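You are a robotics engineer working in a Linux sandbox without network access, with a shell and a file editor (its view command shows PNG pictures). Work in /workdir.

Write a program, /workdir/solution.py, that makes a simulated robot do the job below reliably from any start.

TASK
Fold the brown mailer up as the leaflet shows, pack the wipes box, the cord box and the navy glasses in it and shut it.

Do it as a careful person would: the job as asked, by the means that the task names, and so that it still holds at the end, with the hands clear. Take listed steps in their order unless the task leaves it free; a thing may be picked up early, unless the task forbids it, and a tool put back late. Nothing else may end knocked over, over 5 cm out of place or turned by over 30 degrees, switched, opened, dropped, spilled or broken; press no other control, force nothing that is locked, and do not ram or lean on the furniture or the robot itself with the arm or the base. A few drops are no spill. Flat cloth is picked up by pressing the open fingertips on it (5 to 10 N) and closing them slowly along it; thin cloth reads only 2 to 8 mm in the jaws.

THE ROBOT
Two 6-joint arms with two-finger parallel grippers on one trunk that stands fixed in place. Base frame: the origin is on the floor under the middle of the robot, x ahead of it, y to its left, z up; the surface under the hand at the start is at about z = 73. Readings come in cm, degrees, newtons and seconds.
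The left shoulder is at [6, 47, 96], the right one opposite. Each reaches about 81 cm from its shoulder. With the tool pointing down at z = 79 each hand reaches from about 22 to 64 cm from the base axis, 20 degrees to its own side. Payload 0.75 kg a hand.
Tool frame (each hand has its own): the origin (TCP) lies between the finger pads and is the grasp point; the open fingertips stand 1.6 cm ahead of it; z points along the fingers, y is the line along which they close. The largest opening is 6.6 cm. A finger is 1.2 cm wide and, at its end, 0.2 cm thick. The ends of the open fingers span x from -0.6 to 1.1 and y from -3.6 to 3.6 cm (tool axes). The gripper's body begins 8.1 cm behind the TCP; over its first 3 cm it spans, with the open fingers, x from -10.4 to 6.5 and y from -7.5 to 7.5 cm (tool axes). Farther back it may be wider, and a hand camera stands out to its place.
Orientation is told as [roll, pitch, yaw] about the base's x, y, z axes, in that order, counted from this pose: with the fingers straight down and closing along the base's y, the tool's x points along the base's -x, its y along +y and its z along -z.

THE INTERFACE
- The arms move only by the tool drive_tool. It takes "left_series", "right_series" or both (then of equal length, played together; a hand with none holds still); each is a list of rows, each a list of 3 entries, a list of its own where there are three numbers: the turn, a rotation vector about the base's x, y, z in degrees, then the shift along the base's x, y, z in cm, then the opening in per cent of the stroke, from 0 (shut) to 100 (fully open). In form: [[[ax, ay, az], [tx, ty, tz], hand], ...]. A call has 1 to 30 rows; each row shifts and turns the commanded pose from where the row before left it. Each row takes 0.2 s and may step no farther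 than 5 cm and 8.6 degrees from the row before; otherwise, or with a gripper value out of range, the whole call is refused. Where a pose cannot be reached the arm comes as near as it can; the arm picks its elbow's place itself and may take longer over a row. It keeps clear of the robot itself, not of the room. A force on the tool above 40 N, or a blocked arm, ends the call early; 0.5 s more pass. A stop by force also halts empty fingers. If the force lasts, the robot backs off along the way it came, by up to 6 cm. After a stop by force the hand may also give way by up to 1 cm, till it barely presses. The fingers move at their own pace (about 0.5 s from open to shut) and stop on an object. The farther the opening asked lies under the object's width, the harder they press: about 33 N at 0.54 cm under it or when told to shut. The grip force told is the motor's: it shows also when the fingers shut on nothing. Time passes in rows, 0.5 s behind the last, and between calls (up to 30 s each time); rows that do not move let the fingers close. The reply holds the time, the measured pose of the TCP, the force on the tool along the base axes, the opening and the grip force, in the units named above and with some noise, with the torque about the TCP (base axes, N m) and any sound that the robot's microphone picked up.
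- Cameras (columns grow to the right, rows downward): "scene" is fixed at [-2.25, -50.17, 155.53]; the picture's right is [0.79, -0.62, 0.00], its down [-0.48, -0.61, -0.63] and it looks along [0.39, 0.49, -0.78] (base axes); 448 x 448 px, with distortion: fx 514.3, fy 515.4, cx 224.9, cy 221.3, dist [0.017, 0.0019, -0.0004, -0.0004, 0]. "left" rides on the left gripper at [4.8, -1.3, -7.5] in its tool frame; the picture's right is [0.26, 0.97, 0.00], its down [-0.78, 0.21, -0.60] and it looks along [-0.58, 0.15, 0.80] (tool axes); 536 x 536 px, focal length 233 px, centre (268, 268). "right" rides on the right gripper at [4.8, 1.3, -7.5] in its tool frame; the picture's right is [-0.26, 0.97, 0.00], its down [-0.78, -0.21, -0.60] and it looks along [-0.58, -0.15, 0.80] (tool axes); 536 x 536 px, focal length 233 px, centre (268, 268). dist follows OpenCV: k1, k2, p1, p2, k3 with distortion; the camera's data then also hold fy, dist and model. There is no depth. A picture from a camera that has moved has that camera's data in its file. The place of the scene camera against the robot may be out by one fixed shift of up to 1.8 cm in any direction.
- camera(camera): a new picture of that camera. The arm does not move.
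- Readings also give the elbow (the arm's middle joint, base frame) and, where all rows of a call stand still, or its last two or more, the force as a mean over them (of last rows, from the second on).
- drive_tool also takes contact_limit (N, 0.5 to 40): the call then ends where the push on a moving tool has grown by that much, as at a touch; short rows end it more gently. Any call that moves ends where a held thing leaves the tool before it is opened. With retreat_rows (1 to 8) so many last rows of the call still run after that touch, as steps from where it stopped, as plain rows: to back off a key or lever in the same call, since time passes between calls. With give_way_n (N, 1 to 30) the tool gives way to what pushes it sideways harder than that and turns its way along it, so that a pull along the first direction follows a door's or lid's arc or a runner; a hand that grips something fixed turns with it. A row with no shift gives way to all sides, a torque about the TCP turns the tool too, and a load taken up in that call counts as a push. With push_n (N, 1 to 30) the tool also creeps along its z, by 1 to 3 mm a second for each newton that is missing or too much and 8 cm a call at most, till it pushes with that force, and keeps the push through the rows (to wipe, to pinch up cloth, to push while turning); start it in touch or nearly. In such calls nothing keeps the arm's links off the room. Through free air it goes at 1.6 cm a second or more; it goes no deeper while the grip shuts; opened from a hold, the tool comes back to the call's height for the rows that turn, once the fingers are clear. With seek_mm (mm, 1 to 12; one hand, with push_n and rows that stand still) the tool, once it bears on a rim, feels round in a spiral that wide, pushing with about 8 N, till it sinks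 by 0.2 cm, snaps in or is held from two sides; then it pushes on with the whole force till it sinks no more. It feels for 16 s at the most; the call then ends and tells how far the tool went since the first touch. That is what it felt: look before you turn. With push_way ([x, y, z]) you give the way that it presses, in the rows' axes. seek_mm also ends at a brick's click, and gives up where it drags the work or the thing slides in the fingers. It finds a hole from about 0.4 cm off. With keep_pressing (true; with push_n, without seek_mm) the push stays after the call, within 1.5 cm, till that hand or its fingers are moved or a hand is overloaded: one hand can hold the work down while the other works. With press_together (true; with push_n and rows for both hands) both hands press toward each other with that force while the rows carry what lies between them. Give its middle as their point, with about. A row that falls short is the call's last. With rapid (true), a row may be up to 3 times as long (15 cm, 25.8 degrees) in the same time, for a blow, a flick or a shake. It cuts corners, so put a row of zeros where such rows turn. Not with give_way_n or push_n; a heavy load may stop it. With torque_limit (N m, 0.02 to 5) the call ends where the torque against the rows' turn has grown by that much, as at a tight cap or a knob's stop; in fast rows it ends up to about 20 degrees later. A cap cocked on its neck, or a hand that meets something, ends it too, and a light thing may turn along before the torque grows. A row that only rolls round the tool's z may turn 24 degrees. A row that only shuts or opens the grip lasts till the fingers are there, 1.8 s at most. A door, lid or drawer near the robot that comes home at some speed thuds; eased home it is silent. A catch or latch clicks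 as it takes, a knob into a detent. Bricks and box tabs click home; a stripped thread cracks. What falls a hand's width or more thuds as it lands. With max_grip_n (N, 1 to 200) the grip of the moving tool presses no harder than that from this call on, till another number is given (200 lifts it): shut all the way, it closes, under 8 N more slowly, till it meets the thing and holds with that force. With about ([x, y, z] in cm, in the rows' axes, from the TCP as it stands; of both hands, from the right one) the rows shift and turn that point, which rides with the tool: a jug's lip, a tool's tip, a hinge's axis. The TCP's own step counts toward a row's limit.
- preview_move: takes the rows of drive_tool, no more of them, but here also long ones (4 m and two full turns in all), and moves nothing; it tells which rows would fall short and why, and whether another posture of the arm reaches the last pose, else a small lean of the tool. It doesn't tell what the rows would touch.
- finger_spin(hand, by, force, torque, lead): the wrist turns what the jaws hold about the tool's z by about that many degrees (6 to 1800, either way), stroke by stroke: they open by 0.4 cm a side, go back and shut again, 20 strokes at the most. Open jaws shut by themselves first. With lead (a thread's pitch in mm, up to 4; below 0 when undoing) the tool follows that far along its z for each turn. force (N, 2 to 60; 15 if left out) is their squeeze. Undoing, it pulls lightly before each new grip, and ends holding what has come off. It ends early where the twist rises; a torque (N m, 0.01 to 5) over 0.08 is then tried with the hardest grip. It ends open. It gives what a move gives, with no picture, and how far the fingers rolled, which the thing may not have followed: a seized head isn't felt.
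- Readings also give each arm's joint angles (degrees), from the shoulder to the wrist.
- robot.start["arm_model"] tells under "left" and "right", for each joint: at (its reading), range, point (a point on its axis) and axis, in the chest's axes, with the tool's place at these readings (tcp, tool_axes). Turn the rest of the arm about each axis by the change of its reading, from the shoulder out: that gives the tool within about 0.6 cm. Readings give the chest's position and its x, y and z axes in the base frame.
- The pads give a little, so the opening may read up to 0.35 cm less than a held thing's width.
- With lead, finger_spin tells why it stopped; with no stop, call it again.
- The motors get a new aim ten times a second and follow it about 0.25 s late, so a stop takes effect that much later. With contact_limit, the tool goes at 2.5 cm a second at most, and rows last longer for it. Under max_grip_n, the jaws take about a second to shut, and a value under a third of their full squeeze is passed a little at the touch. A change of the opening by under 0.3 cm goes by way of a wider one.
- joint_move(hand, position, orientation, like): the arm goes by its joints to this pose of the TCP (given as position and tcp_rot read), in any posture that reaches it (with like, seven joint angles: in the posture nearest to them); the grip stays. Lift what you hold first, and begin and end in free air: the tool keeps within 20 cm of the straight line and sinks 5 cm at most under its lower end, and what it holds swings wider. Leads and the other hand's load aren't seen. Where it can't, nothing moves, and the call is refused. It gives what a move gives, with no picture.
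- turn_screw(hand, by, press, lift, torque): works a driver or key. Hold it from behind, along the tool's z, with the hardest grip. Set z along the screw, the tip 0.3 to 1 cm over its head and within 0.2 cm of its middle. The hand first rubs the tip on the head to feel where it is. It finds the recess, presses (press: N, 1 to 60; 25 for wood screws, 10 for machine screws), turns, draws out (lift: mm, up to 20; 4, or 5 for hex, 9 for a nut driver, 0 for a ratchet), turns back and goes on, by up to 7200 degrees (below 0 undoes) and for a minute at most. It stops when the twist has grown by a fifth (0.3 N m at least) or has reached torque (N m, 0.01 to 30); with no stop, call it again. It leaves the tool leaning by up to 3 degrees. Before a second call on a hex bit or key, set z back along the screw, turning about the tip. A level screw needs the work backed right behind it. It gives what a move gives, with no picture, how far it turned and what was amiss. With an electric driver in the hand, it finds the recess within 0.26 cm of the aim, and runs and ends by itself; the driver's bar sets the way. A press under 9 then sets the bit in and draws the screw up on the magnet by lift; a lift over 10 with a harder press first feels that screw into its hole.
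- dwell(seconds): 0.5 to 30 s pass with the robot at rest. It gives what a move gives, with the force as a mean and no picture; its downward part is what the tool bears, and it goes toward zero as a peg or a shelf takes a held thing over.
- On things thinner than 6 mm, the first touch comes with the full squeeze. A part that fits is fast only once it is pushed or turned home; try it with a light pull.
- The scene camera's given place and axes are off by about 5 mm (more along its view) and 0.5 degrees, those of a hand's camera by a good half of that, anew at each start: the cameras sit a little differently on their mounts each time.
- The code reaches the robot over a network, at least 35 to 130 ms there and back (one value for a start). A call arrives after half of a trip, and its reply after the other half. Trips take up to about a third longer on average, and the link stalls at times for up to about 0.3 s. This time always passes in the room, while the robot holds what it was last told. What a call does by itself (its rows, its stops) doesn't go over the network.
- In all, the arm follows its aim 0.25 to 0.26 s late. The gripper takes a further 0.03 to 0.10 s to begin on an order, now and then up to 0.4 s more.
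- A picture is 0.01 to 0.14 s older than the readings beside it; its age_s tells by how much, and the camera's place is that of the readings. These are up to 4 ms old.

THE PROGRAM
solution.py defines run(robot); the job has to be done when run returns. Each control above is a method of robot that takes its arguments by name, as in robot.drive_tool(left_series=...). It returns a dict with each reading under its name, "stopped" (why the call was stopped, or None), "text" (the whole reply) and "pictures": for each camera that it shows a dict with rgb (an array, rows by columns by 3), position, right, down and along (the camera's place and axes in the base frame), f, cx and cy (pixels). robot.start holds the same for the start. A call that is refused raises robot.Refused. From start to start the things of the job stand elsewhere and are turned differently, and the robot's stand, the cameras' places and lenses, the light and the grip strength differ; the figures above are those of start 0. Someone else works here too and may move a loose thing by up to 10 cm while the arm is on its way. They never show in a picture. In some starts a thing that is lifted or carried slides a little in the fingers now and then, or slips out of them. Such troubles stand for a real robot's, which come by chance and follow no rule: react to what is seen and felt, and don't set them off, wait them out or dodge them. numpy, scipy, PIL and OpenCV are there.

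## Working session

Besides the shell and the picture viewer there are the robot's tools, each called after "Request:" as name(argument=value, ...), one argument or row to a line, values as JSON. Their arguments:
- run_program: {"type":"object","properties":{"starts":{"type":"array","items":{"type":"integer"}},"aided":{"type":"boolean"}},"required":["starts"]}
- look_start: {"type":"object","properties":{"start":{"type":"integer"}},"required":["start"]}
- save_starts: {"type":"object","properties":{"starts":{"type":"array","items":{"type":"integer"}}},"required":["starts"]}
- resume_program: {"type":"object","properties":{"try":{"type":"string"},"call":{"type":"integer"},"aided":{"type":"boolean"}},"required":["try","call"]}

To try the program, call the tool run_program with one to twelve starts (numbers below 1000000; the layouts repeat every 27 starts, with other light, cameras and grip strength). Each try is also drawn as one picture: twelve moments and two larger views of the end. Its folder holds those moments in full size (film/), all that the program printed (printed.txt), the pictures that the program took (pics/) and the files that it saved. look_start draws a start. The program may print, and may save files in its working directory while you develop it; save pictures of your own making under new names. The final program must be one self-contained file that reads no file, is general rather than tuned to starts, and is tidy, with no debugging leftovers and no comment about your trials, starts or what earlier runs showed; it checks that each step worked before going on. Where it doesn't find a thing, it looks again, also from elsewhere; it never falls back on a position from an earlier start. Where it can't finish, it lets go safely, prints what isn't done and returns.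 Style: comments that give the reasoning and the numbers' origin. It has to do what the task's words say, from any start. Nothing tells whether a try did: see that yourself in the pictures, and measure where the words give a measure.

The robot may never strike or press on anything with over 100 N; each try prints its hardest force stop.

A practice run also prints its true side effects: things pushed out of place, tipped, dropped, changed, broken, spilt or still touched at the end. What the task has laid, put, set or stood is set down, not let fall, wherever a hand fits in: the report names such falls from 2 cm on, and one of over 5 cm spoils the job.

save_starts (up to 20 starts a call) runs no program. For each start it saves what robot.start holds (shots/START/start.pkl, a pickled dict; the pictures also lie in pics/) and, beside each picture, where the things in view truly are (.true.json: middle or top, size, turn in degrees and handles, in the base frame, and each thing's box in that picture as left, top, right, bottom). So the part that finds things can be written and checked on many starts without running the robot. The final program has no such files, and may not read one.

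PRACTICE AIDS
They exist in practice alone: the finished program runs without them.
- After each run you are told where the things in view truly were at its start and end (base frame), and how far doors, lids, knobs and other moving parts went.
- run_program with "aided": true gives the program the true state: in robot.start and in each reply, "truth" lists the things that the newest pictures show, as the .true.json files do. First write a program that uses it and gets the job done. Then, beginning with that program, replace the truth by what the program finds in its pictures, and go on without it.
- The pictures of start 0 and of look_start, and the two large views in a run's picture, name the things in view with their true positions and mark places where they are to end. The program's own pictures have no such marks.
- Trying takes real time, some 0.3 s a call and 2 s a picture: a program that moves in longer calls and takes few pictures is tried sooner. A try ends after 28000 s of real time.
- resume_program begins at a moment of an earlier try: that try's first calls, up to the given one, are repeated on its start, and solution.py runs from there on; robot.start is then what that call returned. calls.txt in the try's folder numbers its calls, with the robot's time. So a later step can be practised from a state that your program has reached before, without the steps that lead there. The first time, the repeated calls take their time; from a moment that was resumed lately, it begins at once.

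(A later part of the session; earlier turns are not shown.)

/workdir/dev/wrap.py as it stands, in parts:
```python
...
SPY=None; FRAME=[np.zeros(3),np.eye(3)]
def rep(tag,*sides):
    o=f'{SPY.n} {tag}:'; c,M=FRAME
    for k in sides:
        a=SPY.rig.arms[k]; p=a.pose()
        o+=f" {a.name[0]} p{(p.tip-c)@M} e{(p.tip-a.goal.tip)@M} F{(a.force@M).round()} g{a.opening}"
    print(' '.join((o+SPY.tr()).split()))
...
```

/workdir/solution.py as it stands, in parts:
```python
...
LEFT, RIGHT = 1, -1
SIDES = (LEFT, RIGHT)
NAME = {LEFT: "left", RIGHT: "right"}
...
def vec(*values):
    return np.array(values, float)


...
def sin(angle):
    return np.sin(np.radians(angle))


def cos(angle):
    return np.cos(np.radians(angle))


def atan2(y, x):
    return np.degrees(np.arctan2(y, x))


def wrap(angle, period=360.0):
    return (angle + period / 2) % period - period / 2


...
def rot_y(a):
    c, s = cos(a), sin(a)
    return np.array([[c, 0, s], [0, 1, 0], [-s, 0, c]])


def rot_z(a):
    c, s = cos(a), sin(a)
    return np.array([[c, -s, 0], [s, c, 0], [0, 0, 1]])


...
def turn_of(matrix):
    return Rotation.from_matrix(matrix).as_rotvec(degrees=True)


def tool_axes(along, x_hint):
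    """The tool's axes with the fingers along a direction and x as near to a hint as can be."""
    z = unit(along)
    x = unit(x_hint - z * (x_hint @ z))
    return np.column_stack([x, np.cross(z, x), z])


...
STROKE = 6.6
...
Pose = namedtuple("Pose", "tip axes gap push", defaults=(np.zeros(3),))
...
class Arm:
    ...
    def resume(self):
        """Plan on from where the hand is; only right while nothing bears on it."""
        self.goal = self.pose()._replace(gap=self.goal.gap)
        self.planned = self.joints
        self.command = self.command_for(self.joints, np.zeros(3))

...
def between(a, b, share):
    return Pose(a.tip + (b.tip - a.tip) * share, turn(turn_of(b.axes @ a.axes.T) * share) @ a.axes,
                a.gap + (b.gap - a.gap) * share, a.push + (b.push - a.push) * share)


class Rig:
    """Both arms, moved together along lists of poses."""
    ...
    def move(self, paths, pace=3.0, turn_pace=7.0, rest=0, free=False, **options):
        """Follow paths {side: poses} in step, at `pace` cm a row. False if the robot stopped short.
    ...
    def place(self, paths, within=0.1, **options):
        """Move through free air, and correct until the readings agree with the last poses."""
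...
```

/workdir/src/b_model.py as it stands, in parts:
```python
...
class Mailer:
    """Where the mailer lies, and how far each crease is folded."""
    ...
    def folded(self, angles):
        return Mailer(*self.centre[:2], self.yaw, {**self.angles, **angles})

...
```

```bash
cd /workdir && cat > src/d_job.py <<'EOF'


# ---------------------------------------------------------------- the job

CORNER = 0.55       # half the width of a fingertip


def backed(pose, distance):
    """The pose drawn back along the fingers, with no force."""
    return pose._replace(tip=pose.tip - pose.axes[:, 2] * distance, push=np.zeros(3))


def raised(pose, height):
    return pose._replace(tip=pose.tip + Z * height, push=np.zeros(3))


def lowest_spot(axes, gap):
    """The corner of the fingertips that meets a level surface first."""
    return vec(-CORNER * np.tanh(30 * axes[2, 0]), -gap / 2 * np.tanh(30 * axes[2, 1]), 0)


class Job:
    def __init__(self, robot):
        self.rig = Rig(robot)
        self.arms = self.rig.arms
        self.mailer = None

    # ------------------------------------------------------------ getting about

    def rest_pose(self, side):
        return self.mailer.pose(side, (-4, 21, 15), aim(-82, 60), STROKE)

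    def travel(self, targets, leave=8.0, approach=8.0, within=0.12):
        """Bring hands to poses in free air: back along the fingers, round the outside, and in."""
        paths = {}
        for side, target in targets.items():
            here = self.arms[side].goal
            first, last = backed(here, leave), backed(target, approach)
            middle = self.arms[side].between(first, last, 0.5)
            if np.linalg.norm(turn_of(first.axes @ last.axes.T)) > 35:
                middle = middle._replace(tip=self.mailer.pose(side, (-2, 22, 13), last.axes).tip)
            paths[side] = [backed(here, 0), first, middle, last, target]
        return self.rig.place(paths, within=within, pace=4.0)

    def hold_down(self, side, point, axes, gap, force=20.0):
        """Press the blank on the table with both fingertips."""
        pose = self.mailer.pose(side, (*point, CARD), axes, gap, spot=lowest_spot(axes, gap))
        self.travel({side: raised(pose, 0.8)}, within=0.2)
        self.rig.move({side: [pose, pose._replace(push=-force * Z)]}, pace=0.5)

    # ------------------------------------------------------------ folding

    def drag(self, target):
        """Slide the blank under two pressed fingertips."""
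        def pressing(mailer, side):
            axes = tool_axes(vec(0.15, -0.15 * side, -1), -X)
            return Pose(mailer.centre + mailer.axes @ vec(along, 12 * side, CARD + 0.1), axes, 0.0)

        start = self.mailer
        along = 8.0 if start.angles["back"] < 5 else 1.0
        self.travel({side: raised(pressing(start, side), 1) for side in SIDES}, leave=0, within=0.3)
        paths = {}
        for side in SIDES:
            poses = [pressing(Mailer(*(start.centre + (target.centre - start.centre) * share)[:2],
                                     start.yaw + (target.yaw - start.yaw) * share), side)
                     for share in np.linspace(0, 1, 5)]
            way = poses[-1].tip - poses[-2].tip
            pull = 4.0 * way / (np.linalg.norm(way) + 0.05)
            paths[side] = [poses[0], poses[0]._replace(push=-10 * Z),
                           *(pose._replace(push=pull - 10 * Z) for pose in poses[1:]),
                           poses[-1]._replace(push=-10 * Z), raised(poses[-1], 1)]
        self.rig.move(paths, pace=0.7, free=True)
        self.mailer = target.folded(start.angles)

    def prise(self, sides, panel, edge, inward, axes, spot, lift, gap=3.0, force=9.0):
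        """Lift an edge that lies flat on the table, by the friction of a fingertip pushed against it."""
        mailer, crease = self.mailer, next(iter(lift))
        start = vec(*edge, 0) - inward * 0.7

        def at(side, point, push=(0, 0, 0)):
            return mailer.pose(side, point, axes, gap, push, spot)

        self.travel({side: at(side, start + Z) for side in sides})
        self.rig.move({side: [at(side, start + 0.1 * Z), at(side, start + 0.1 * Z, -7 * Z)] for side in sides},
                      pace=0.4)
        rep('touch', *sides)
        paths = {}
        for side in sides:
            floor = (self.arms[side].pose().tip - at(side, start).tip)[2]
            paths[side] = [at(side, (*edge, floor), -2 * Z), at(side, (*edge, floor), force * inward - 2 * Z)]
            for angle in np.linspace(0, lift[crease], 7)[1:]:
                bent = mailer.folded({crease: angle})
                point = bent.point(panel, *edge, 0)
                along = bent.point(panel, *(vec(*edge) + inward[:2]), 0) - point
                paths[side].append(at(side, point + floor * Z, force * along + 2 * Z))
            end = paths[side][-1]
        self.rig.move({side: path[:2] for side, path in paths.items()}, pace=0.35)
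        rep('in', *sides)
        self.rig.move({side: path[2:5] for side, path in paths.items()}, pace=0.35)
        rep('half', *sides)
        self.rig.move({side: path[5:] for side, path in paths.items()}, pace=0.5)
        rep('up', *sides)
        self.rig.move({side: [at(side, point), at(side, point - 2.5 * inward)] for side in sides}, pace=1.0, free=True)
        rep('off')

    def peg(self, side, angle, depth=1.6):
        bent = self.mailer.folded({"back": angle})
        return bent.pose(side, bent.point("lid", 22.8, 8.1, -1.1), aim(-80, 42), spot=(0, 0, -depth))

    def raise_back(self, side=LEFT):
        self.hold_down(-side, (-2, 6), aim(-90, 45), 5.0)
        axes = rot_z(22) @ rot_y(10) @ aim(-90, 55)
        self.prise([side], "lid", (20.33, 10.2), rot_z(22) @ -X, axes, (CORNER, 1.5, 0), {"back": 36})
        self.look()
        angle = self.mailer.angles["back"]
        self.travel({side: self.peg(side, angle - 2, -1.5)}, leave=3, approach=3)
        self.rig.move({side: [self.peg(side, angle - 2)] + [self.peg(side, a) for a in (30, 45, 60, 70, 80)]}, pace=1.0)
        rep('peg', side)
        self.rig.move({side: [self.peg(side, a) for a in (60, 45, 28)] + [self.peg(side, 28, -3)]}, pace=2.0, free=True)
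        rep('peg off')

    def crease_back(self, side=LEFT):
        self.hold_down(-side, (0, 17.5), aim(-90, 45), STROKE, 25)
        self.look()
        mailer, angle = self.mailer, self.mailer.angles["back"]

        def press(angle, along, force=0.0):
            bent = mailer.folded({"back": angle})
            return bent.pose(side, bent.point("lid", along, 3, -0.4), aim(-88, 48), push=-force * Z)

        self.travel({side: self.peg(side, angle - 5, -2)}, leave=0, approach=2)
        self.rig.move({side: [self.peg(side, a) for a in (angle - 5, 55, 70, 85, 100, 115)]}, pace=1.5)
        rep('115', *SIDES)
        self.rig.move({side: [self.peg(side, 128), press(142, 15), press(155, 11)]}, pace=1.5)
        rep('155', *SIDES)
        self.rig.move({side: [press(168, 11, 4)]}, pace=1.0, rest=2)
        rep('170', *SIDES)
        self.rig.move({side: [press(150, 11), press(130, 17), self.peg(side, 110), self.peg(side, 95),
                              self.peg(side, 75), self.peg(side, 75, -4)]}, pace=1.5, free=True)
        rep('off')

    def front_finger(self, side, angle, across, lean, force=0.0, radius=4.8):
        bent = self.mailer.folded({"front": angle})
        push = force * vec(sin(angle), 0, cos(angle))
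        return bent.pose(side, bent.point("front", -HALF_DEPTH - radius, across, 0), rot_y(-lean) @ aim(-90, 80),
                         3.0, push, (CORNER, -1.5, 0))

    def raise_front(self, side=LEFT):
        self.travel({side: self.rest_pose(side)}, approach=0, within=2)
        self.hold_down(-side, (-0.8, 6.2), aim(0, 80, 180), STROKE)
        self.look()
        axes = rot_y(-10) @ aim(-90, 80)
        spot = (CORNER, -1.5, 0)
        self.prise([side], "front", (-11.43, 7.5), X, axes, spot, {"front": 36}, force=12)
        self.look()
        self.travel({side: self.mailer.pose(side, (-12.2, 7.5, 0.35), axes, 3.0, spot=spot)}, leave=0, approach=2)
        path = [self.mailer.pose(side, self.mailer.folded({"front": a}).point("front", -11.43, 7.5, 0), axes, 3.0,
                                 (4, 0, 2), spot=(CORNER, -1.6, -d)) for a, d in ((14, 1.2), (25, 1.3), (40, 1.4), (55, 1.5))]
        self.rig.move({side: path}, pace=0.5)
        rep('55', side)
        self.rig.move({side: [self.front_finger(side, a, 7.5, 10, 4) for a in (75, 95)]}, pace=1.0)
        rep('95', side)
        self.rig.move({side: [self.front_finger(side, 70, 7.5, 10), self.front_finger(side, 30, 7.5, 10, radius=7)]},
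                      pace=1.5, free=True)
        rep('off')

    def crease_front(self, side=LEFT):
        self.hold_down(-side, (0, 15.5), aim(-90, 45), STROKE, 25)
        self.look()
        self.travel({side: self.front_finger(side, 28, 0, 10, radius=6.3)}, leave=0, approach=0, within=0.3)
        self.rig.move({side: [self.front_finger(side, 50, 0, 12, 2, 5), self.front_finger(side, 75, 0, 15, 4, 4.6),
                              self.front_finger(side, 100, 0, 20, 4, 4.6)]}, pace=1.0)
        rep('100', *SIDES)
        self.rig.move({side: [self.front_finger(side, a, 0, 26, 5, 4.6) for a in (125, 150, 170)]}, pace=1.0, rest=2)
        rep('170', *SIDES)
        self.rig.move({side: [self.front_finger(side, a, 0, 20, 0, 4.6) for a in (150, 120, 95, 65)]}, pace=1.0, free=True)
        rep('off')

    def fold_ear(self, side, end):
        """Fold an ear flat on its wall. One finger sweeps it round; the other waits behind the wall."""
        name = ("back ear" if end > 0 else "front ear", LEFT)
        mailer = self.mailer

        def clip(angle, radius, force=0.0, gap=None, clear=0.1):
            late = np.clip((angle - 60) / 70, 0, 1)
            if end > 0:
                axes, height = aim(-80 + 5 * late, 38 - 16 * late, -10 - 10 * late), 1.6 + 3.0 * late
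            else:
                axes, height = aim(-92, 42), 1.4 + 1.2 * late
            bent = mailer.folded({name: angle})
            point = bent.point(name, end * (HALF_DEPTH + height), EAR_CREASE + radius, -clear)
            behind = bent.point(PANELS[name].parent, end * (HALF_DEPTH + height), EAR_CREASE, -0.4)
            if gap is None:
                gap = max(0.0, end * (behind - point)[0] / abs(axes[0, 1]))
            push = force * vec(-end * cos(angle), -sin(angle), 0)
            return mailer.pose(side, point, axes, gap, push, (0, -end * gap / 2, 0))

        self.travel({side: clip(0, 3.4, clear=1.8)})
        self.rig.move({side: [clip(a, 3.4, 2.5) for a in (15, 40, 65)]}, pace=0.7)
        rep('65', side)
        self.rig.move({side: [clip(90, 3.2, 2.5), clip(110, 3.0, 2.5), clip(130, 2.7, 2.5)]}, pace=0.7)
        rep('130', side)
        self.rig.move({side: [clip(150, 2.4, 1.5), clip(172, 2.2, clear=-0.2)]}, pace=0.5, rest=2)
        rep('172', side)
        self.rig.move({side: [clip(130, 2.7), clip(95, 3.0), clip(60, 3.2)]}, pace=1.0, free=True)
        rep('off')

    def fold_ears(self, side):
        self.travel({side: self.rest_pose(side)}, approach=0, within=2)
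        self.hold_down(-side, (-0.8, 6.2 if side == LEFT else 2.5), aim(0, 80, 180), STROKE if side == LEFT else 4.0)
        for end in (1, -1):
            self.look()
            self.fold_ear(side, end)
EOF
cat > dev/x5.py <<'EOF'
def setup5(robot):
    job=Job(robot); rig=robot.rig=job.rig
    L,R=rig.arms[1],rig.arms[-1]
    L.miscount=vec(-.38,.65,-.62,2.07,-.43,-1.45); L.shift=vec(-.55,-.12,.1)
    R.miscount=vec(.68,.66,-.37,-1.47,-.2,1.12); R.shift=vec(.06,.12,.33)
    L.resume();R.resume()
    return job
def cam(*n):
    for c in n: SPY.camera(camera=c)
TN={'front':'front wall','back':'back wall','lid':'lid','tuck':'tuck flap'}
for s_ in SIDES: TN.update({(k,s_):NAME[s_]+' '+v for k,v in{'back ear':'back ear','front ear':'front ear','outer':'outer wall','top':'wall top','inner':'inner wall','wing':'lid wing'}.items()})
def true_mailer(T,old=None):
    ang=dict(old.angles) if old else {}
    ang.update({k:T['brown mailer '+v]['now'] for k,v in TN.items() if 'brown mailer '+v in T})
    if 'brown mailer' not in T: return old.folded(ang)
    q=T['brown mailer']; yaw=wrap(q['yaw']+90); c=vec(*q['centre'][:2]); ys=[yaw]; cs=[c]
    for k in('front','back',('outer',1),('outer',-1)):
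        t=T.get('brown mailer '+TN[k])
        if t:
            o=PANELS[k].out*PANELS[k].at; d=vec(*t['pivot'][:2])-c; cs.append(c+d-(rot_z(yaw)@o)[:2])
            if k[0]=='outer': ys.append(yaw+wrap(atan2(d[1],d[0])-atan2(o[1],o[0])-yaw))
    return Mailer(*np.mean(cs,0),np.mean(ys),ang)
def look(self,*cams):
    T=dict(SPY.cur)
    for c in cams: cam(c); T.update(SPY.cur)
    self.mailer=true_mailer(T,self.mailer); FRAME[:]=[self.mailer.centre,self.mailer.axes]
Job.look=look
EOF
cat > dev/e11.py <<'EOF'
def main(robot):
    job=setup5(robot); job.look()
    job.drag(Mailer(37.5,0.5,0)); job.look('scene'); rep('drag')
    job.raise_back(); job.look('scene')
    job.crease_back(); job.look('scene')
    job.raise_front(); job.look('scene')
    job.crease_front(); job.look('scene')
    job.fold_ears(1); job.look('scene')
EOF
cat > mk <<'EOF'
#!/bin/sh
cat src/[a-y]_*.py dev/wrap.py dev/x5.py dev/$1.py > solution.py && python3 -m py_compile solution.py
EOF
./mk e11
```

```text
(no output)
```

Request:
run_program(
  starts=[5],
  aided=true,
)

```text
start 5: the program ran to its end; ended at 152 s after 70 calls; force stops 5, the hardest at 41 N; side effects: order box is still touched; picture: runs/014_start5/film.png
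truly, at the start (base frame, cm): brown mailer middle [33.8, 1.3, 73.1], turned -87.0 degrees; wipes box middle [56.7, -19.9, 73.8], turned 136.0 degrees; brown mailer inside top [34.2, 1.4, 73.3], turned -87.0 degrees; cord box middle [57.9, 21.3, 73.8], turned 0.0 degrees; navy glasses middle [33.9, -26.8, 74.3], turned -11.0 degrees; brown mailer left outer wall middle [33.1, 14.3, 73.1], turned to -0.0 degrees (shut 90.0, open 0.0); brown mailer left back ear middle [41.3, 13.5, 73.1], turned to 0.0 degrees (shut 90.0, open 0.0); brown mailer left wall top middle [32.9, 17.8, 73.1], turned to -0.0 degrees (shut 90.0, open 0.0); brown mailer back wall middle [42.1, 1.8, 73.1], turned to -0.0 degrees (shut 90.0, open 0.0); brown mailer left front ear middle [25.0, 12.6, 73.1], turned to -0.0 degrees (shut 90.0, open 0.0); brown mailer front wall middle [25.5, 0.9, 73.1], turned to -0.0 degrees (shut 90.0, open 0.0); navy glasses right temple middle [33.5, -25.9, 73.8], turned to 87.6 degrees (shut 88.0, open 0.0); brown mailer left inner wall middle [32.7, 21.2, 73.1], turned to -0.0 degrees (shut 90.0, open 0.0); navy glasses left temple middle [34.5, -26.0, 73.2], turned to 85.0 degrees (shut 85.0, open 0.0); brown mailer left lid wing middle [49.6, 13.2, 73.1], turned to 0.0 degrees (shut 90.0, open 0.0); orange sunglasses middle [39.6, -44.9, 73.9], turned -87.0 degrees
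truly, at the end (base frame, cm): brown mailer middle [37.1, 0.4, 73.1], turned -88.0 degrees; wipes box middle [56.7, -19.9, 73.8], turned 136.0 degrees; brown mailer inside top [37.5, 0.4, 73.3], turned -88.0 degrees; cord box middle [57.9, 21.3, 73.8], turned 0.0 degrees; navy glasses middle [33.9, -26.8, 74.3], turned -11.0 degrees; brown mailer left front ear middle [28.6, 11.9, 73.2], turned to 0.0 degrees (shut 90.0, open 0.0); brown mailer right outer wall middle [37.5, -12.6, 73.1], turned to -0.0 degrees (shut 90.0, open 0.0); brown mailer left outer wall middle [36.7, 13.4, 73.2], turned to 0.0 degrees (shut 90.0, open 0.0); brown mailer left wall top middle [36.6, 16.9, 73.2], turned to -0.3 degrees (shut 90.0, open 0.0); brown mailer right front ear middle [29.3, -11.6, 73.2], turned to 0.0 degrees (shut 90.0, open 0.0); brown mailer front wall middle [28.8, 0.2, 73.2], turned to 0.0 degrees (shut 90.0, open 0.0); brown mailer left inner wall middle [36.5, 20.3, 73.2], turned to 0.3 degrees (shut 90.0, open 0.0); brown mailer right wall top middle [37.6, -16.1, 73.2], turned to 1.1 degrees (shut 90.0, open 0.0); brown mailer right back ear middle [45.6, -11.1, 73.2], turned to 0.0 degrees (shut 90.0, open 0.0); brown mailer back wall middle [45.4, 0.6, 73.2], turned to 0.6 degrees (shut 90.0, open 0.0); brown mailer right inner wall middle [37.7, -19.5, 73.3], turned to 0.7 degrees (shut 90.0, open 0.0)
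truly, parts that move: brown mailer left outer wall turns from 90 (shut) to 0 (open) degrees: -0 at the start, -0 to 0.3 on the way, 0 at the end; brown mailer left back ear turns from 90 (shut) to 0 (open) degrees: 0 at the start, -0.1 to 0.1 on the way, -0 at the end; brown mailer left wall top turns from 90 (shut) to 0 (open) degrees: -0 at the start, -0.4 to -0 on the way, -0.3 at the end; brown mailer back wall turns from 90 (shut) to 0 (open) degrees: -0 at the start, -0 to 9.9 on the way, 0.6 at the end; brown mailer left front ear turns from 90 (shut) to 0 (open) degrees: -0 at the start, -0 to -0 on the way, 0 at the end; brown mailer front wall turns from 90 (shut) to 0 (open) degrees: -0 at the start, -0 to 0.1 on the way, 0 at the end; navy glasses right temple turns from 88 (shut) to 0 (open) degrees: 87.6 at the start, 87.6 to 87.6 on the way, 87.6 at the end; brown mailer left inner wall turns from 90 (shut) to 0 (open) degrees: -0 at the start, -0 to 0.3 on the way, 0.3 at the end
out of reach, approached as far as the arm can: row 1 (row 1: the arm would meet the robot's body; short by 0.4 cm and 0.0 degrees)"]
38 touch: l p[-11.04 7.11 2.95] e[0. 0. 0.] F[-2. 4. 5.] g2.95 | M[36.7, 0.8, 73.1] 3 t0 bw=1
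39 in: l p[-7.52 7.74 2.94] e[ 2.44 0.78 -0.01] F[-1. 1. 1.] g2.95 | M[36.7, 0.8, 73.1] 3 t0 bw=1
40 half: l p[-7.46 7.64 4.87] e[ 2.25 0.68 -0.03] F[ 0. 1. -1.] g2.95 | M[36.7, 0.8, 73.1] 3 t0 bw=1
41 up: l p[-7.11 7.86 6.27] e[ 1.75 0.9 -0.41] F[ 0. -0. -3.] g2.95 | M[36.7, 0.8, 73.1] 3 t0 bw=1
42 off: | M[36.7, 0.8, 73.1] 3 t0 bw=1
  # 43 ["left hand out of reach, approached as far as the arm can: row 4 (row 4: the arm would meet the robot's body; short by 0.5 cm and 0.0 degrees)"]
  # 44 ["left hand out of reach, approached as far as the arm can: row 1 (row 1: the arm would meet the robot's body; short by 0.4 cm and 0.0 degrees)"]
44 55: l p[-11.23 7.24 3.14] e[0. 0. 0.] F[-0. -0. 1.] g2.95 | M[36.7, 0.8, 73.1] 3 t0 bw=1
45 95: l p[-2.85 8.15 4.12] e[ 0.57 1.19 -1.18] F[-1. 2. 0.] g2.95 | M[36.7, 0.8, 73.1] 3 t0 bw=1
46 off: | M[36.7, 0.8, 73.1] 3 t0 bw=1
51 100: l p[-2.15 -0.27 5.46] e[0.97 0.27 0.15] F[-1. 2. 1.] g2.95 r p[ 0.45 -15.02 0.95] e[0.44 0.17 0.26] F[-1. -1. 30.] g6.6 | M[36.7, 1.0, 73.2] 2 t0 bw=1 rwt=2
52 170: l p[ 0.65 -0.02 1.05] e[-0.01 0.52 -0.79] F[-1. 2. 1.] g2.95 r p[ 0.46 -15.01 0.95] e[0.45 0.18 0.26] F[-1. -1. 31.] g6.6 | M[36.7, 1.0, 73.2] 2 t0 bw=1 rwt=2
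53 off: | M[36.7, 1.0, 73.2] 2 t0 bw=1 rwt=2
  # 60 ['stopped in row 18 (left hand): the force on the tool passed its limit at 40 N (the readings are from after the stop); the commanded pose is now the measured one']
61 65: l p[ 6.45 10.96 3.36] e[-0.49 -0.19 0.21] F[ 0. 1. -2.] g0.0 | M[36.8, 0.8, 73.1] 1 t0 rwt=1
62 130: l p[9.78 7.99 2.93] e[0.04 0.04 0.47] F[-2. 1. 3.] g0.0 | M[36.8, 0.8, 73.1] 1 t0 l=-1 rwt=1
63 172: l p[10.28 7.63 1.62] e[0.53 0.34 1.14] F[-4. 5. 13.] g0.0 | M[37.0, 0.5, 73.2] 1 t0 l=-1 rwt=1
64 off: | M[37.0, 0.5, 73.1] 1 t0 rwt=1
  # 65 ['stopped in row 13 (left hand): the force on the tool passed its limit at 41 N (the readings are from after the stop); the commanded pose is now the measured one']
66 65: l p[-6.44 11.17 3.54] e[0.2 0.02 0.41] F[-0. 0. -1.] g0.0 | M[37.1, 0.4, 73.1] 2 t0 rwt=1
67 130: l p[-8.27 7.85 2.59] e[-0.52 -0.09 0.2 ] F[-1. 1. 1.] g0.0 | M[37.1, 0.4, 73.1] 2 t0 rwt=1
68 172: l p[-7.73 7.22 0.89] e[ 0.02 -0.07 0.48] F[-1. 1. 4.] g0.0 | M[37.1, 0.4, 73.1] 2 t0 rwt=1
69 off: | M[37.1, 0.4, 73.1] 2 t0 rwt=1
```

```bash
cd /workdir; cat runs/014_start5/printed.txt | head -80; cat dev/e11.py; cat src/d_job.py
```

```text
4 drag: | M[36.8, 0.6, 73.2] 1 t0
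12 touch: l p[19.87 9.58 0.58] e[ 0.05 0.07 -0.09] F[-0. 0. 8.] g2.98 | M[36.9, 0.7, 73.1] 1 t0
13 in: l p[19.03 9.37 0.62] e[-0.15 0.12 0.03] F[7. 3. 4.] g3.1 | M[36.9, 0.7, 73.1] 1 t0
14 half: l p[18.19 9.65 4.5 ] e[-0.29 0.4 -0.78] F[ 9. 2. -2.] g3.12 | M[36.7, 0.8, 73.2] 2 t0 bw=10 llw=4 l=8
15 up: l p[13.68 7.3 8.16] e[-2.69 -1.95 -1.38] F[ 3. -2. -1.] g3.0 | M[36.6, 0.8, 73.1] 2 t0 bw=1 l=-2
16 off: | M[36.6, 0.8, 73.1] 2 t0 bw=1 l=-2
  # 17 ['stopped in row 10 (left hand): the force on the tool passed its limit at 40 N (the readings are from after the stop); the commanded pose is now the measured one']
  # 18 ['stopped in row 6 (left hand): the force on the tool passed its limit at 40 N (the readings are from after the stop); the commanded pose is now the measured one']
18 peg: l p[24.82 9.7 0.52] e[0. 0. 0.] F[ 1. -2. -0.] g0.0 | M[36.6, 0.8, 73.2] 2 t0 bw=1 l=-2
19 peg off: | M[36.6, 0.8, 73.1] 2 t0 bw=1 l=-2
  # 27 ['stopped in row 2 (left hand): the force on the tool passed its limit at 41 N (the readings are from after the stop); the commanded pose is now the measured one']
27 115: l p[23.98 10.17 0.55] e[0. 0. 0.] F[ 0. -1. -0.] g0.0 r p[ 0.54 -16.98 1. ] e[0. 0. 0.] F[ 1. -0. 2.] g6.6 | M[36.6, 0.8, 73.2] 2 t0 l=-2 riw=1
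28 155: l p[0.02 3.23 2.52] e[-0.07 0.23 -0.59] F[-1. 1. 1.] g0.0 r p[ 0.56 -16.96 1.02] e[0.02 0.02 0.02] F[-0. -0. 1.] g6.6 | M[36.6, 0.8, 73.2] 2 t0 bw=1
29 170: l p[-0.74 3.51 0.79] e[-0.29 0.51 -1.1 ] F[1. 0. 2.] g0.0 r p[ 0.56 -16.96 1.02] e[0.02 0.02 0.02] F[-0. 0. 2.] g6.6 | M[36.6, 0.8, 73.1] 2 t0 bw=1
30 off: | M[36.6, 0.8, 73.1] 2 t0 bw=1
  # 37 ["left hand out of reach, approached as far as the arm can: row 16 (row 16: the arm would meet the robot's body; short by 1.6 cm and 0.0 degrees)"]
  # 38 ["left hand out of reach, approached as far as the arm can: row 1 (row 1: the arm would meet the robot's body; short by 0.4 cm and 0.0 degrees)"]
38 touch: l p[-11.04 7.11 2.95] e[0. 0. 0.] F[-2. 4. 5.] g2.95 | M[36.7, 0.8, 73.1] 3 t0 bw=1
39 in: l p[-7.52 7.74 2.94] e[ 2.44 0.78 -0.01] F[-1. 1. 1.] g2.95 | M[36.7, 0.8, 73.1] 3 t0 bw=1
40 half: l p[-7.46 7.64 4.87] e[ 2.25 0.68 -0.03] F[ 0. 1. -1.] g2.95 | M[36.7, 0.8, 73.1] 3 t0 bw=1
41 up: l p[-7.11 7.86 6.27] e[ 1.75 0.9 -0.41] F[ 0. -0. -3.] g2.95 | M[36.7, 0.8, 73.1] 3 t0 bw=1
42 off: | M[36.7, 0.8, 73.1] 3 t0 bw=1
  # 43 ["left hand out of reach, approached as far as the arm can: row 4 (row 4: the arm would meet the robot's body; short by 0.5 cm and 0.0 degrees)"]
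  # 44 ["left hand out of reach, approached as far as the arm can: row 1 (row 1: the arm would meet the robot's body; short by 0.4 cm and 0.0 degrees)"]
44 55: l p[-11.23 7.24 3.14] e[0. 0. 0.] F[-0. -0. 1.] g2.95 | M[36.7, 0.8, 73.1] 3 t0 bw=1
45 95: l p[-2.85 8.15 4.12] e[ 0.57 1.19 -1.18] F[-1. 2. 0.] g2.95 | M[36.7, 0.8, 73.1] 3 t0 bw=1
46 off: | M[36.7, 0.8, 73.1] 3 t0 bw=1
51 100: l p[-2.15 -0.27 5.46] e[0.97 0.27 0.15] F[-1. 2. 1.] g2.95 r p[ 0.45 -15.02 0.95] e[0.44 0.17 0.26] F[-1. -1. 30.] g6.6 | M[36.7, 1.0, 73.2] 2 t0 bw=1 rwt=2
52 170: l p[ 0.65 -0.02 1.05] e[-0.01 0.52 -0.79] F[-1. 2. 1.] g2.95 r p[ 0.46 -15.01 0.95] e[0.45 0.18 0.26] F[-1. -1. 31.] g6.6 | M[36.7, 1.0, 73.2] 2 t0 bw=1 rwt=2
53 off: | M[36.7, 1.0, 73.2] 2 t0 bw=1 rwt=2
  # 60 ['stopped in row 18 (left hand): the force on the tool passed its limit at 40 N (the readings are from after the stop); the commanded pose is now the measured one']
61 65: l p[ 6.45 10.96 3.36] e[-0.49 -0.19 0.21] F[ 0. 1. -2.] g0.0 | M[36.8, 0.8, 73.1] 1 t0 rwt=1
62 130: l p[9.78 7.99 2.93] e[0.04 0.04 0.47] F[-2. 1. 3.] g0.0 | M[36.8, 0.8, 73.1] 1 t0 l=-1 rwt=1
63 172: l p[10.28 7.63 1.62] e[0.53 0.34 1.14] F[-4. 5. 13.] g0.0 | M[37.0, 0.5, 73.2] 1 t0 l=-1 rwt=1
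64 off: | M[37.0, 0.5, 73.1] 1 t0 rwt=1
  # 65 ['stopped in row 13 (left hand): the force on the tool passed its limit at 41 N (the readings are from after the stop); the commanded pose is now the measured one']
66 65: l p[-6.44 11.17 3.54] e[0.2 0.02 0.41] F[-0. 0. -1.] g0.0 | M[37.1, 0.4, 73.1] 2 t0 rwt=1
67 130: l p[-8.27 7.85 2.59] e[-0.52 -0.09 0.2 ] F[-1. 1. 1.] g0.0 | M[37.1, 0.4, 73.1] 2 t0 rwt=1
68 172: l p[-7.73 7.22 0.89] e[ 0.02 -0.07 0.48] F[-1. 1. 4.] g0.0 | M[37.1, 0.4, 73.1] 2 t0 rwt=1
69 off: | M[37.1, 0.4, 73.1] 2 t0 rwt=1
def main(robot):
    job=setup5(robot); job.look()
    job.drag(Mailer(37.5,0.5,0)); job.look('scene'); rep('drag')
    job.raise_back(); job.look('scene')
    job.crease_back(); job.look('scene')
    job.raise_front(); job.look('scene')
    job.crease_front(); job.look('scene')
    job.fold_ears(1); job.look('scene')


# ---------------------------------------------------------------- the job

CORNER = 0.55       # half the width of a fingertip


def backed(pose, distance):
    """The pose drawn back along the fingers, with no force."""
    return pose._replace(tip=pose.tip - pose.axes[:, 2] * distance, push=np.zeros(3))


def raised(pose, height):
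    return pose._replace(tip=pose.tip + Z * height, push=np.zeros(3))


def lowest_spot(axes, gap):
    """The corner of the fingertips that meets a level surface first."""
    return vec(-CORNER * np.tanh(30 * axes[2, 0]), -gap / 2 * np.tanh(30 * axes[2, 1]), 0)


class Job:
    def __init__(self, robot):
        self.rig = Rig(robot)
        self.arms = self.rig.arms
        self.mailer = None

    # ------------------------------------------------------------ getting about

    def rest_pose(self, side):
        return self.mailer.pose(side, (-4, 21, 15), aim(-82, 60), STROKE)

    def travel(self, targets, leave=8.0, approach=8.0, within=0.12):
        """Bring hands to poses in free air: back along the fingers, round the outside, and in."""
        paths = {}
        for side, target in targets.items():
            here = self.arms[side].goal
            first, last = backed(here, leave), backed(target, approach)
            middle = self.arms[side].between(first, last, 0.5)
            if np.linalg.norm(turn_of(first.axes @ last.axes.T)) > 35:
                middle = middle._replace(tip=self.mailer.pose(side, (-2, 22, 13), last.axes).tip)
            paths[side] = [backed(here, 0), first, middle, last, target]
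        return self.rig.place(paths, within=within, pace=4.0)

    def hold_down(self, side, point, axes, gap, force=20.0):
        """Press the blank on the table with both fingertips."""
        pose = self.mailer.pose(side, (*point, CARD), axes, gap, spot=lowest_spot(axes, gap))
        self.travel({side: raised(pose, 0.8)}, within=0.2)
        self.rig.move({side: [pose, pose._replace(push=-force * Z)]}, pace=0.5)

    # ------------------------------------------------------------ folding

    def drag(self, target):
        """Slide the blank under two pressed fingertips."""
        def pressing(mailer, side):
            axes = tool_axes(vec(0.15, -0.15 * side, -1), -X)
            return Pose(mailer.centre + mailer.axes @ vec(along, 12 * side, CARD + 0.1), axes, 0.0)

        start = self.mailer
        along = 8.0 if start.angles["back"] < 5 else 1.0
        self.travel({side: raised(pressing(start, side), 1) for side in SIDES}, leave=0, within=0.3)
        paths = {}
        for side in SIDES:
            poses = [pressing(Mailer(*(start.centre + (target.centre - start.centre) * share)[:2],
                                     start.yaw + (target.yaw - start.yaw) * share), side)
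                     for share in np.linspace(0, 1, 5)]
            way = poses[-1].tip - poses[-2].tip
            pull = 4.0 * way / (np.linalg.norm(way) + 0.05)
            paths[side] = [poses[0], poses[0]._replace(push=-10 * Z),
                           *(pose._replace(push=pull - 10 * Z) for pose in poses[1:]),
                           poses[-1]._replace(push=-10 * Z), raised(poses[-1], 1)]
        self.rig.move(paths, pace=0.7, free=True)
        self.mailer = target.folded(start.angles)

    def prise(self, sides, panel, edge, inward, axes, spot, lift, gap=3.0, force=9.0):
        """Lift an edge that lies flat on the table, by the friction of a fingertip pushed against it."""
        mailer, crease = self.mailer, next(iter(lift))
        start = vec(*edge, 0) - inward * 0.7

        def at(side, point, push=(0, 0, 0)):
            return mailer.pose(side, point, axes, gap, push, spot)

        self.travel({side: at(side, start + Z) for side in sides})
        self.rig.move({side: [at(side, start + 0.1 * Z), at(side, start + 0.1 * Z, -7 * Z)] for side in sides},
                      pace=0.4)
        rep('touch', *sides)
        paths = {}
        for side in sides:
            floor = (self.arms[side].pose().tip - at(side, start).tip)[2]
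            paths[side] = [at(side, (*edge, floor), -2 * Z), at(side, (*edge, floor), force * inward - 2 * Z)]
            for angle in np.linspace(0, lift[crease], 7)[1:]:
                bent = mailer.folded({crease: angle})
                point = bent.point(panel, *edge, 0)
                along = bent.point(panel, *(vec(*edge) + inward[:2]), 0) - point
                paths[side].append(at(side, point + floor * Z, force * along + 2 * Z))
            end = paths[side][-1]
        self.rig.move({side: path[:2] for side, path in paths.items()}, pace=0.35)
        rep('in', *sides)
        self.rig.move({side: path[2:5] for side, path in paths.items()}, pace=0.35)
        rep('half', *sides)
        self.rig.move({side: path[5:] for side, path in paths.items()}, pace=0.5)
        rep('up', *sides)
        self.rig.move({side: [at(side, point), at(side, point - 2.5 * inward)] for side in sides}, pace=1.0, free=True)
        rep('off')

    def peg(self, side, angle, depth=1.6):
        bent = self.mailer.folded({"back": angle})
        return bent.pose(side, bent.point("lid", 22.8, 8.1, -1.1), aim(-80, 42), spot=(0, 0, -depth))

    def raise_back(self, side=LEFT):
        self.hold_down(-side, (-2, 6), aim(-90, 45), 5.0)
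        axes = rot_z(22) @ rot_y(10) @ aim(-90, 55)
        self.prise([side], "lid", (20.33, 10.2), rot_z(22) @ -X, axes, (CORNER, 1.5, 0), {"back": 36})
        self.look()
        angle = self.mailer.angles["back"]
        self.travel({side: self.peg(side, angle - 2, -1.5)}, leave=3, approach=3)
        self.rig.move({side: [self.peg(side, angle - 2)] + [self.peg(side, a) for a in (30, 45, 60, 70, 80)]}, pace=1.0)
        rep('peg', side)
        self.rig.move({side: [self.peg(side, a) for a in (60, 45, 28)] + [self.peg(side, 28, -3)]}, pace=2.0, free=True)
        rep('peg off')

    def crease_back(self, side=LEFT):
        self.hold_down(-side, (0, 17.5), aim(-90, 45), STROKE, 25)
        self.look()
        mailer, angle = self.mailer, self.mailer.angles["back"]

        def press(angle, along, force=0.0):
            bent = mailer.folded({"back": angle})
            return bent.pose(side, bent.point("lid", along, 3, -0.4), aim(-88, 48), push=-force * Z)

        self.travel({side: self.peg(side, angle - 5, -2)}, leave=0, approach=2)
        self.rig.move({side: [self.peg(side, a) for a in (angle - 5, 55, 70, 85, 100, 115)]}, pace=1.5)
        rep('115', *SIDES)
        self.rig.move({side: [self.peg(side, 128), press(142, 15), press(155, 11)]}, pace=1.5)
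        rep('155', *SIDES)
        self.rig.move({side: [press(168, 11, 4)]}, pace=1.0, rest=2)
        rep('170', *SIDES)
        self.rig.move({side: [press(150, 11), press(130, 17), self.peg(side, 110), self.peg(side, 95),
                              self.peg(side, 75), self.peg(side, 75, -4)]}, pace=1.5, free=True)
        rep('off')

    def front_finger(self, side, angle, across, lean, force=0.0, radius=4.8):
        bent = self.mailer.folded({"front": angle})
        push = force * vec(sin(angle), 0, cos(angle))
        return bent.pose(side, bent.point("front", -HALF_DEPTH - radius, across, 0), rot_y(-lean) @ aim(-90, 80),
                         3.0, push, (CORNER, -1.5, 0))

    def raise_front(self, side=LEFT):
        self.travel({side: self.rest_pose(side)}, approach=0, within=2)
        self.hold_down(-side, (-0.8, 6.2), aim(0, 80, 180), STROKE)
        self.look()
        axes = rot_y(-10) @ aim(-90, 80)
        spot = (CORNER, -1.5, 0)
        self.prise([side], "front", (-11.43, 7.5), X, axes, spot, {"front": 36}, force=12)
        self.look()
        self.travel({side: self.mailer.pose(side, (-12.2, 7.5, 0.35), axes, 3.0, spot=spot)}, leave=0, approach=2)
        path = [self.mailer.pose(side, self.mailer.folded({"front": a}).point("front", -11.43, 7.5, 0), axes, 3.0,
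                                 (4, 0, 2), spot=(CORNER, -1.6, -d)) for a, d in ((14, 1.2), (25, 1.3), (40, 1.4), (55, 1.5))]
        self.rig.move({side: path}, pace=0.5)
        rep('55', side)
        self.rig.move({side: [self.front_finger(side, a, 7.5, 10, 4) for a in (75, 95)]}, pace=1.0)
        rep('95', side)
        self.rig.move({side: [self.front_finger(side, 70, 7.5, 10), self.front_finger(side, 30, 7.5, 10, radius=7)]},
                      pace=1.5, free=True)
        rep('off')

    def crease_front(self, side=LEFT):
        self.hold_down(-side, (0, 15.5), aim(-90, 45), STROKE, 25)
        self.look()
        self.travel({side: self.front_finger(side, 28, 0, 10, radius=6.3)}, leave=0, approach=0, within=0.3)
        self.rig.move({side: [self.front_finger(side, 50, 0, 12, 2, 5), self.front_finger(side, 75, 0, 15, 4, 4.6),
                              self.front_finger(side, 100, 0, 20, 4, 4.6)]}, pace=1.0)
        rep('100', *SIDES)
        self.rig.move({side: [self.front_finger(side, a, 0, 26, 5, 4.6) for a in (125, 150, 170)]}, pace=1.0, rest=2)
        rep('170', *SIDES)
        self.rig.move({side: [self.front_finger(side, a, 0, 20, 0, 4.6) for a in (150, 120, 95, 65)]}, pace=1.0, free=True)
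        rep('off')

    def fold_ear(self, side, end):
        """Fold an ear flat on its wall. One finger sweeps it round; the other waits behind the wall."""
        name = ("back ear" if end > 0 else "front ear", LEFT)
        mailer = self.mailer

        def clip(angle, radius, force=0.0, gap=None, clear=0.1):
            late = np.clip((angle - 60) / 70, 0, 1)
            if end > 0:
                axes, height = aim(-80 + 5 * late, 38 - 16 * late, -10 - 10 * late), 1.6 + 3.0 * late
            else:
                axes, height = aim(-92, 42), 1.4 + 1.2 * late
            bent = mailer.folded({name: angle})
            point = bent.point(name, end * (HALF_DEPTH + height), EAR_CREASE + radius, -clear)
            behind = bent.point(PANELS[name].parent, end * (HALF_DEPTH + height), EAR_CREASE, -0.4)
            if gap is None:
                gap = max(0.0, end * (behind - point)[0] / abs(axes[0, 1]))
            push = force * vec(-end * cos(angle), -sin(angle), 0)
            return mailer.pose(side, point, axes, gap, push, (0, -end * gap / 2, 0))

        self.travel({side: clip(0, 3.4, clear=1.8)})
        self.rig.move({side: [clip(a, 3.4, 2.5) for a in (15, 40, 65)]}, pace=0.7)
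        rep('65', side)
        self.rig.move({side: [clip(90, 3.2, 2.5), clip(110, 3.0, 2.5), clip(130, 2.7, 2.5)]}, pace=0.7)
        rep('130', side)
        self.rig.move({side: [clip(150, 2.4, 1.5), clip(172, 2.2, clear=-0.2)]}, pace=0.5, rest=2)
        rep('172', side)
        self.rig.move({side: [clip(130, 2.7), clip(95, 3.0), clip(60, 3.2)]}, pace=1.0, free=True)
        rep('off')

    def fold_ears(self, side):
        self.travel({side: self.rest_pose(side)}, approach=0, within=2)
        self.hold_down(-side, (-0.8, 6.2 if side == LEFT else 2.5), aim(0, 80, 180), STROKE if side == LEFT else 4.0)
        for end in (1, -1):
            self.look()
            self.fold_ear(side, end)
```

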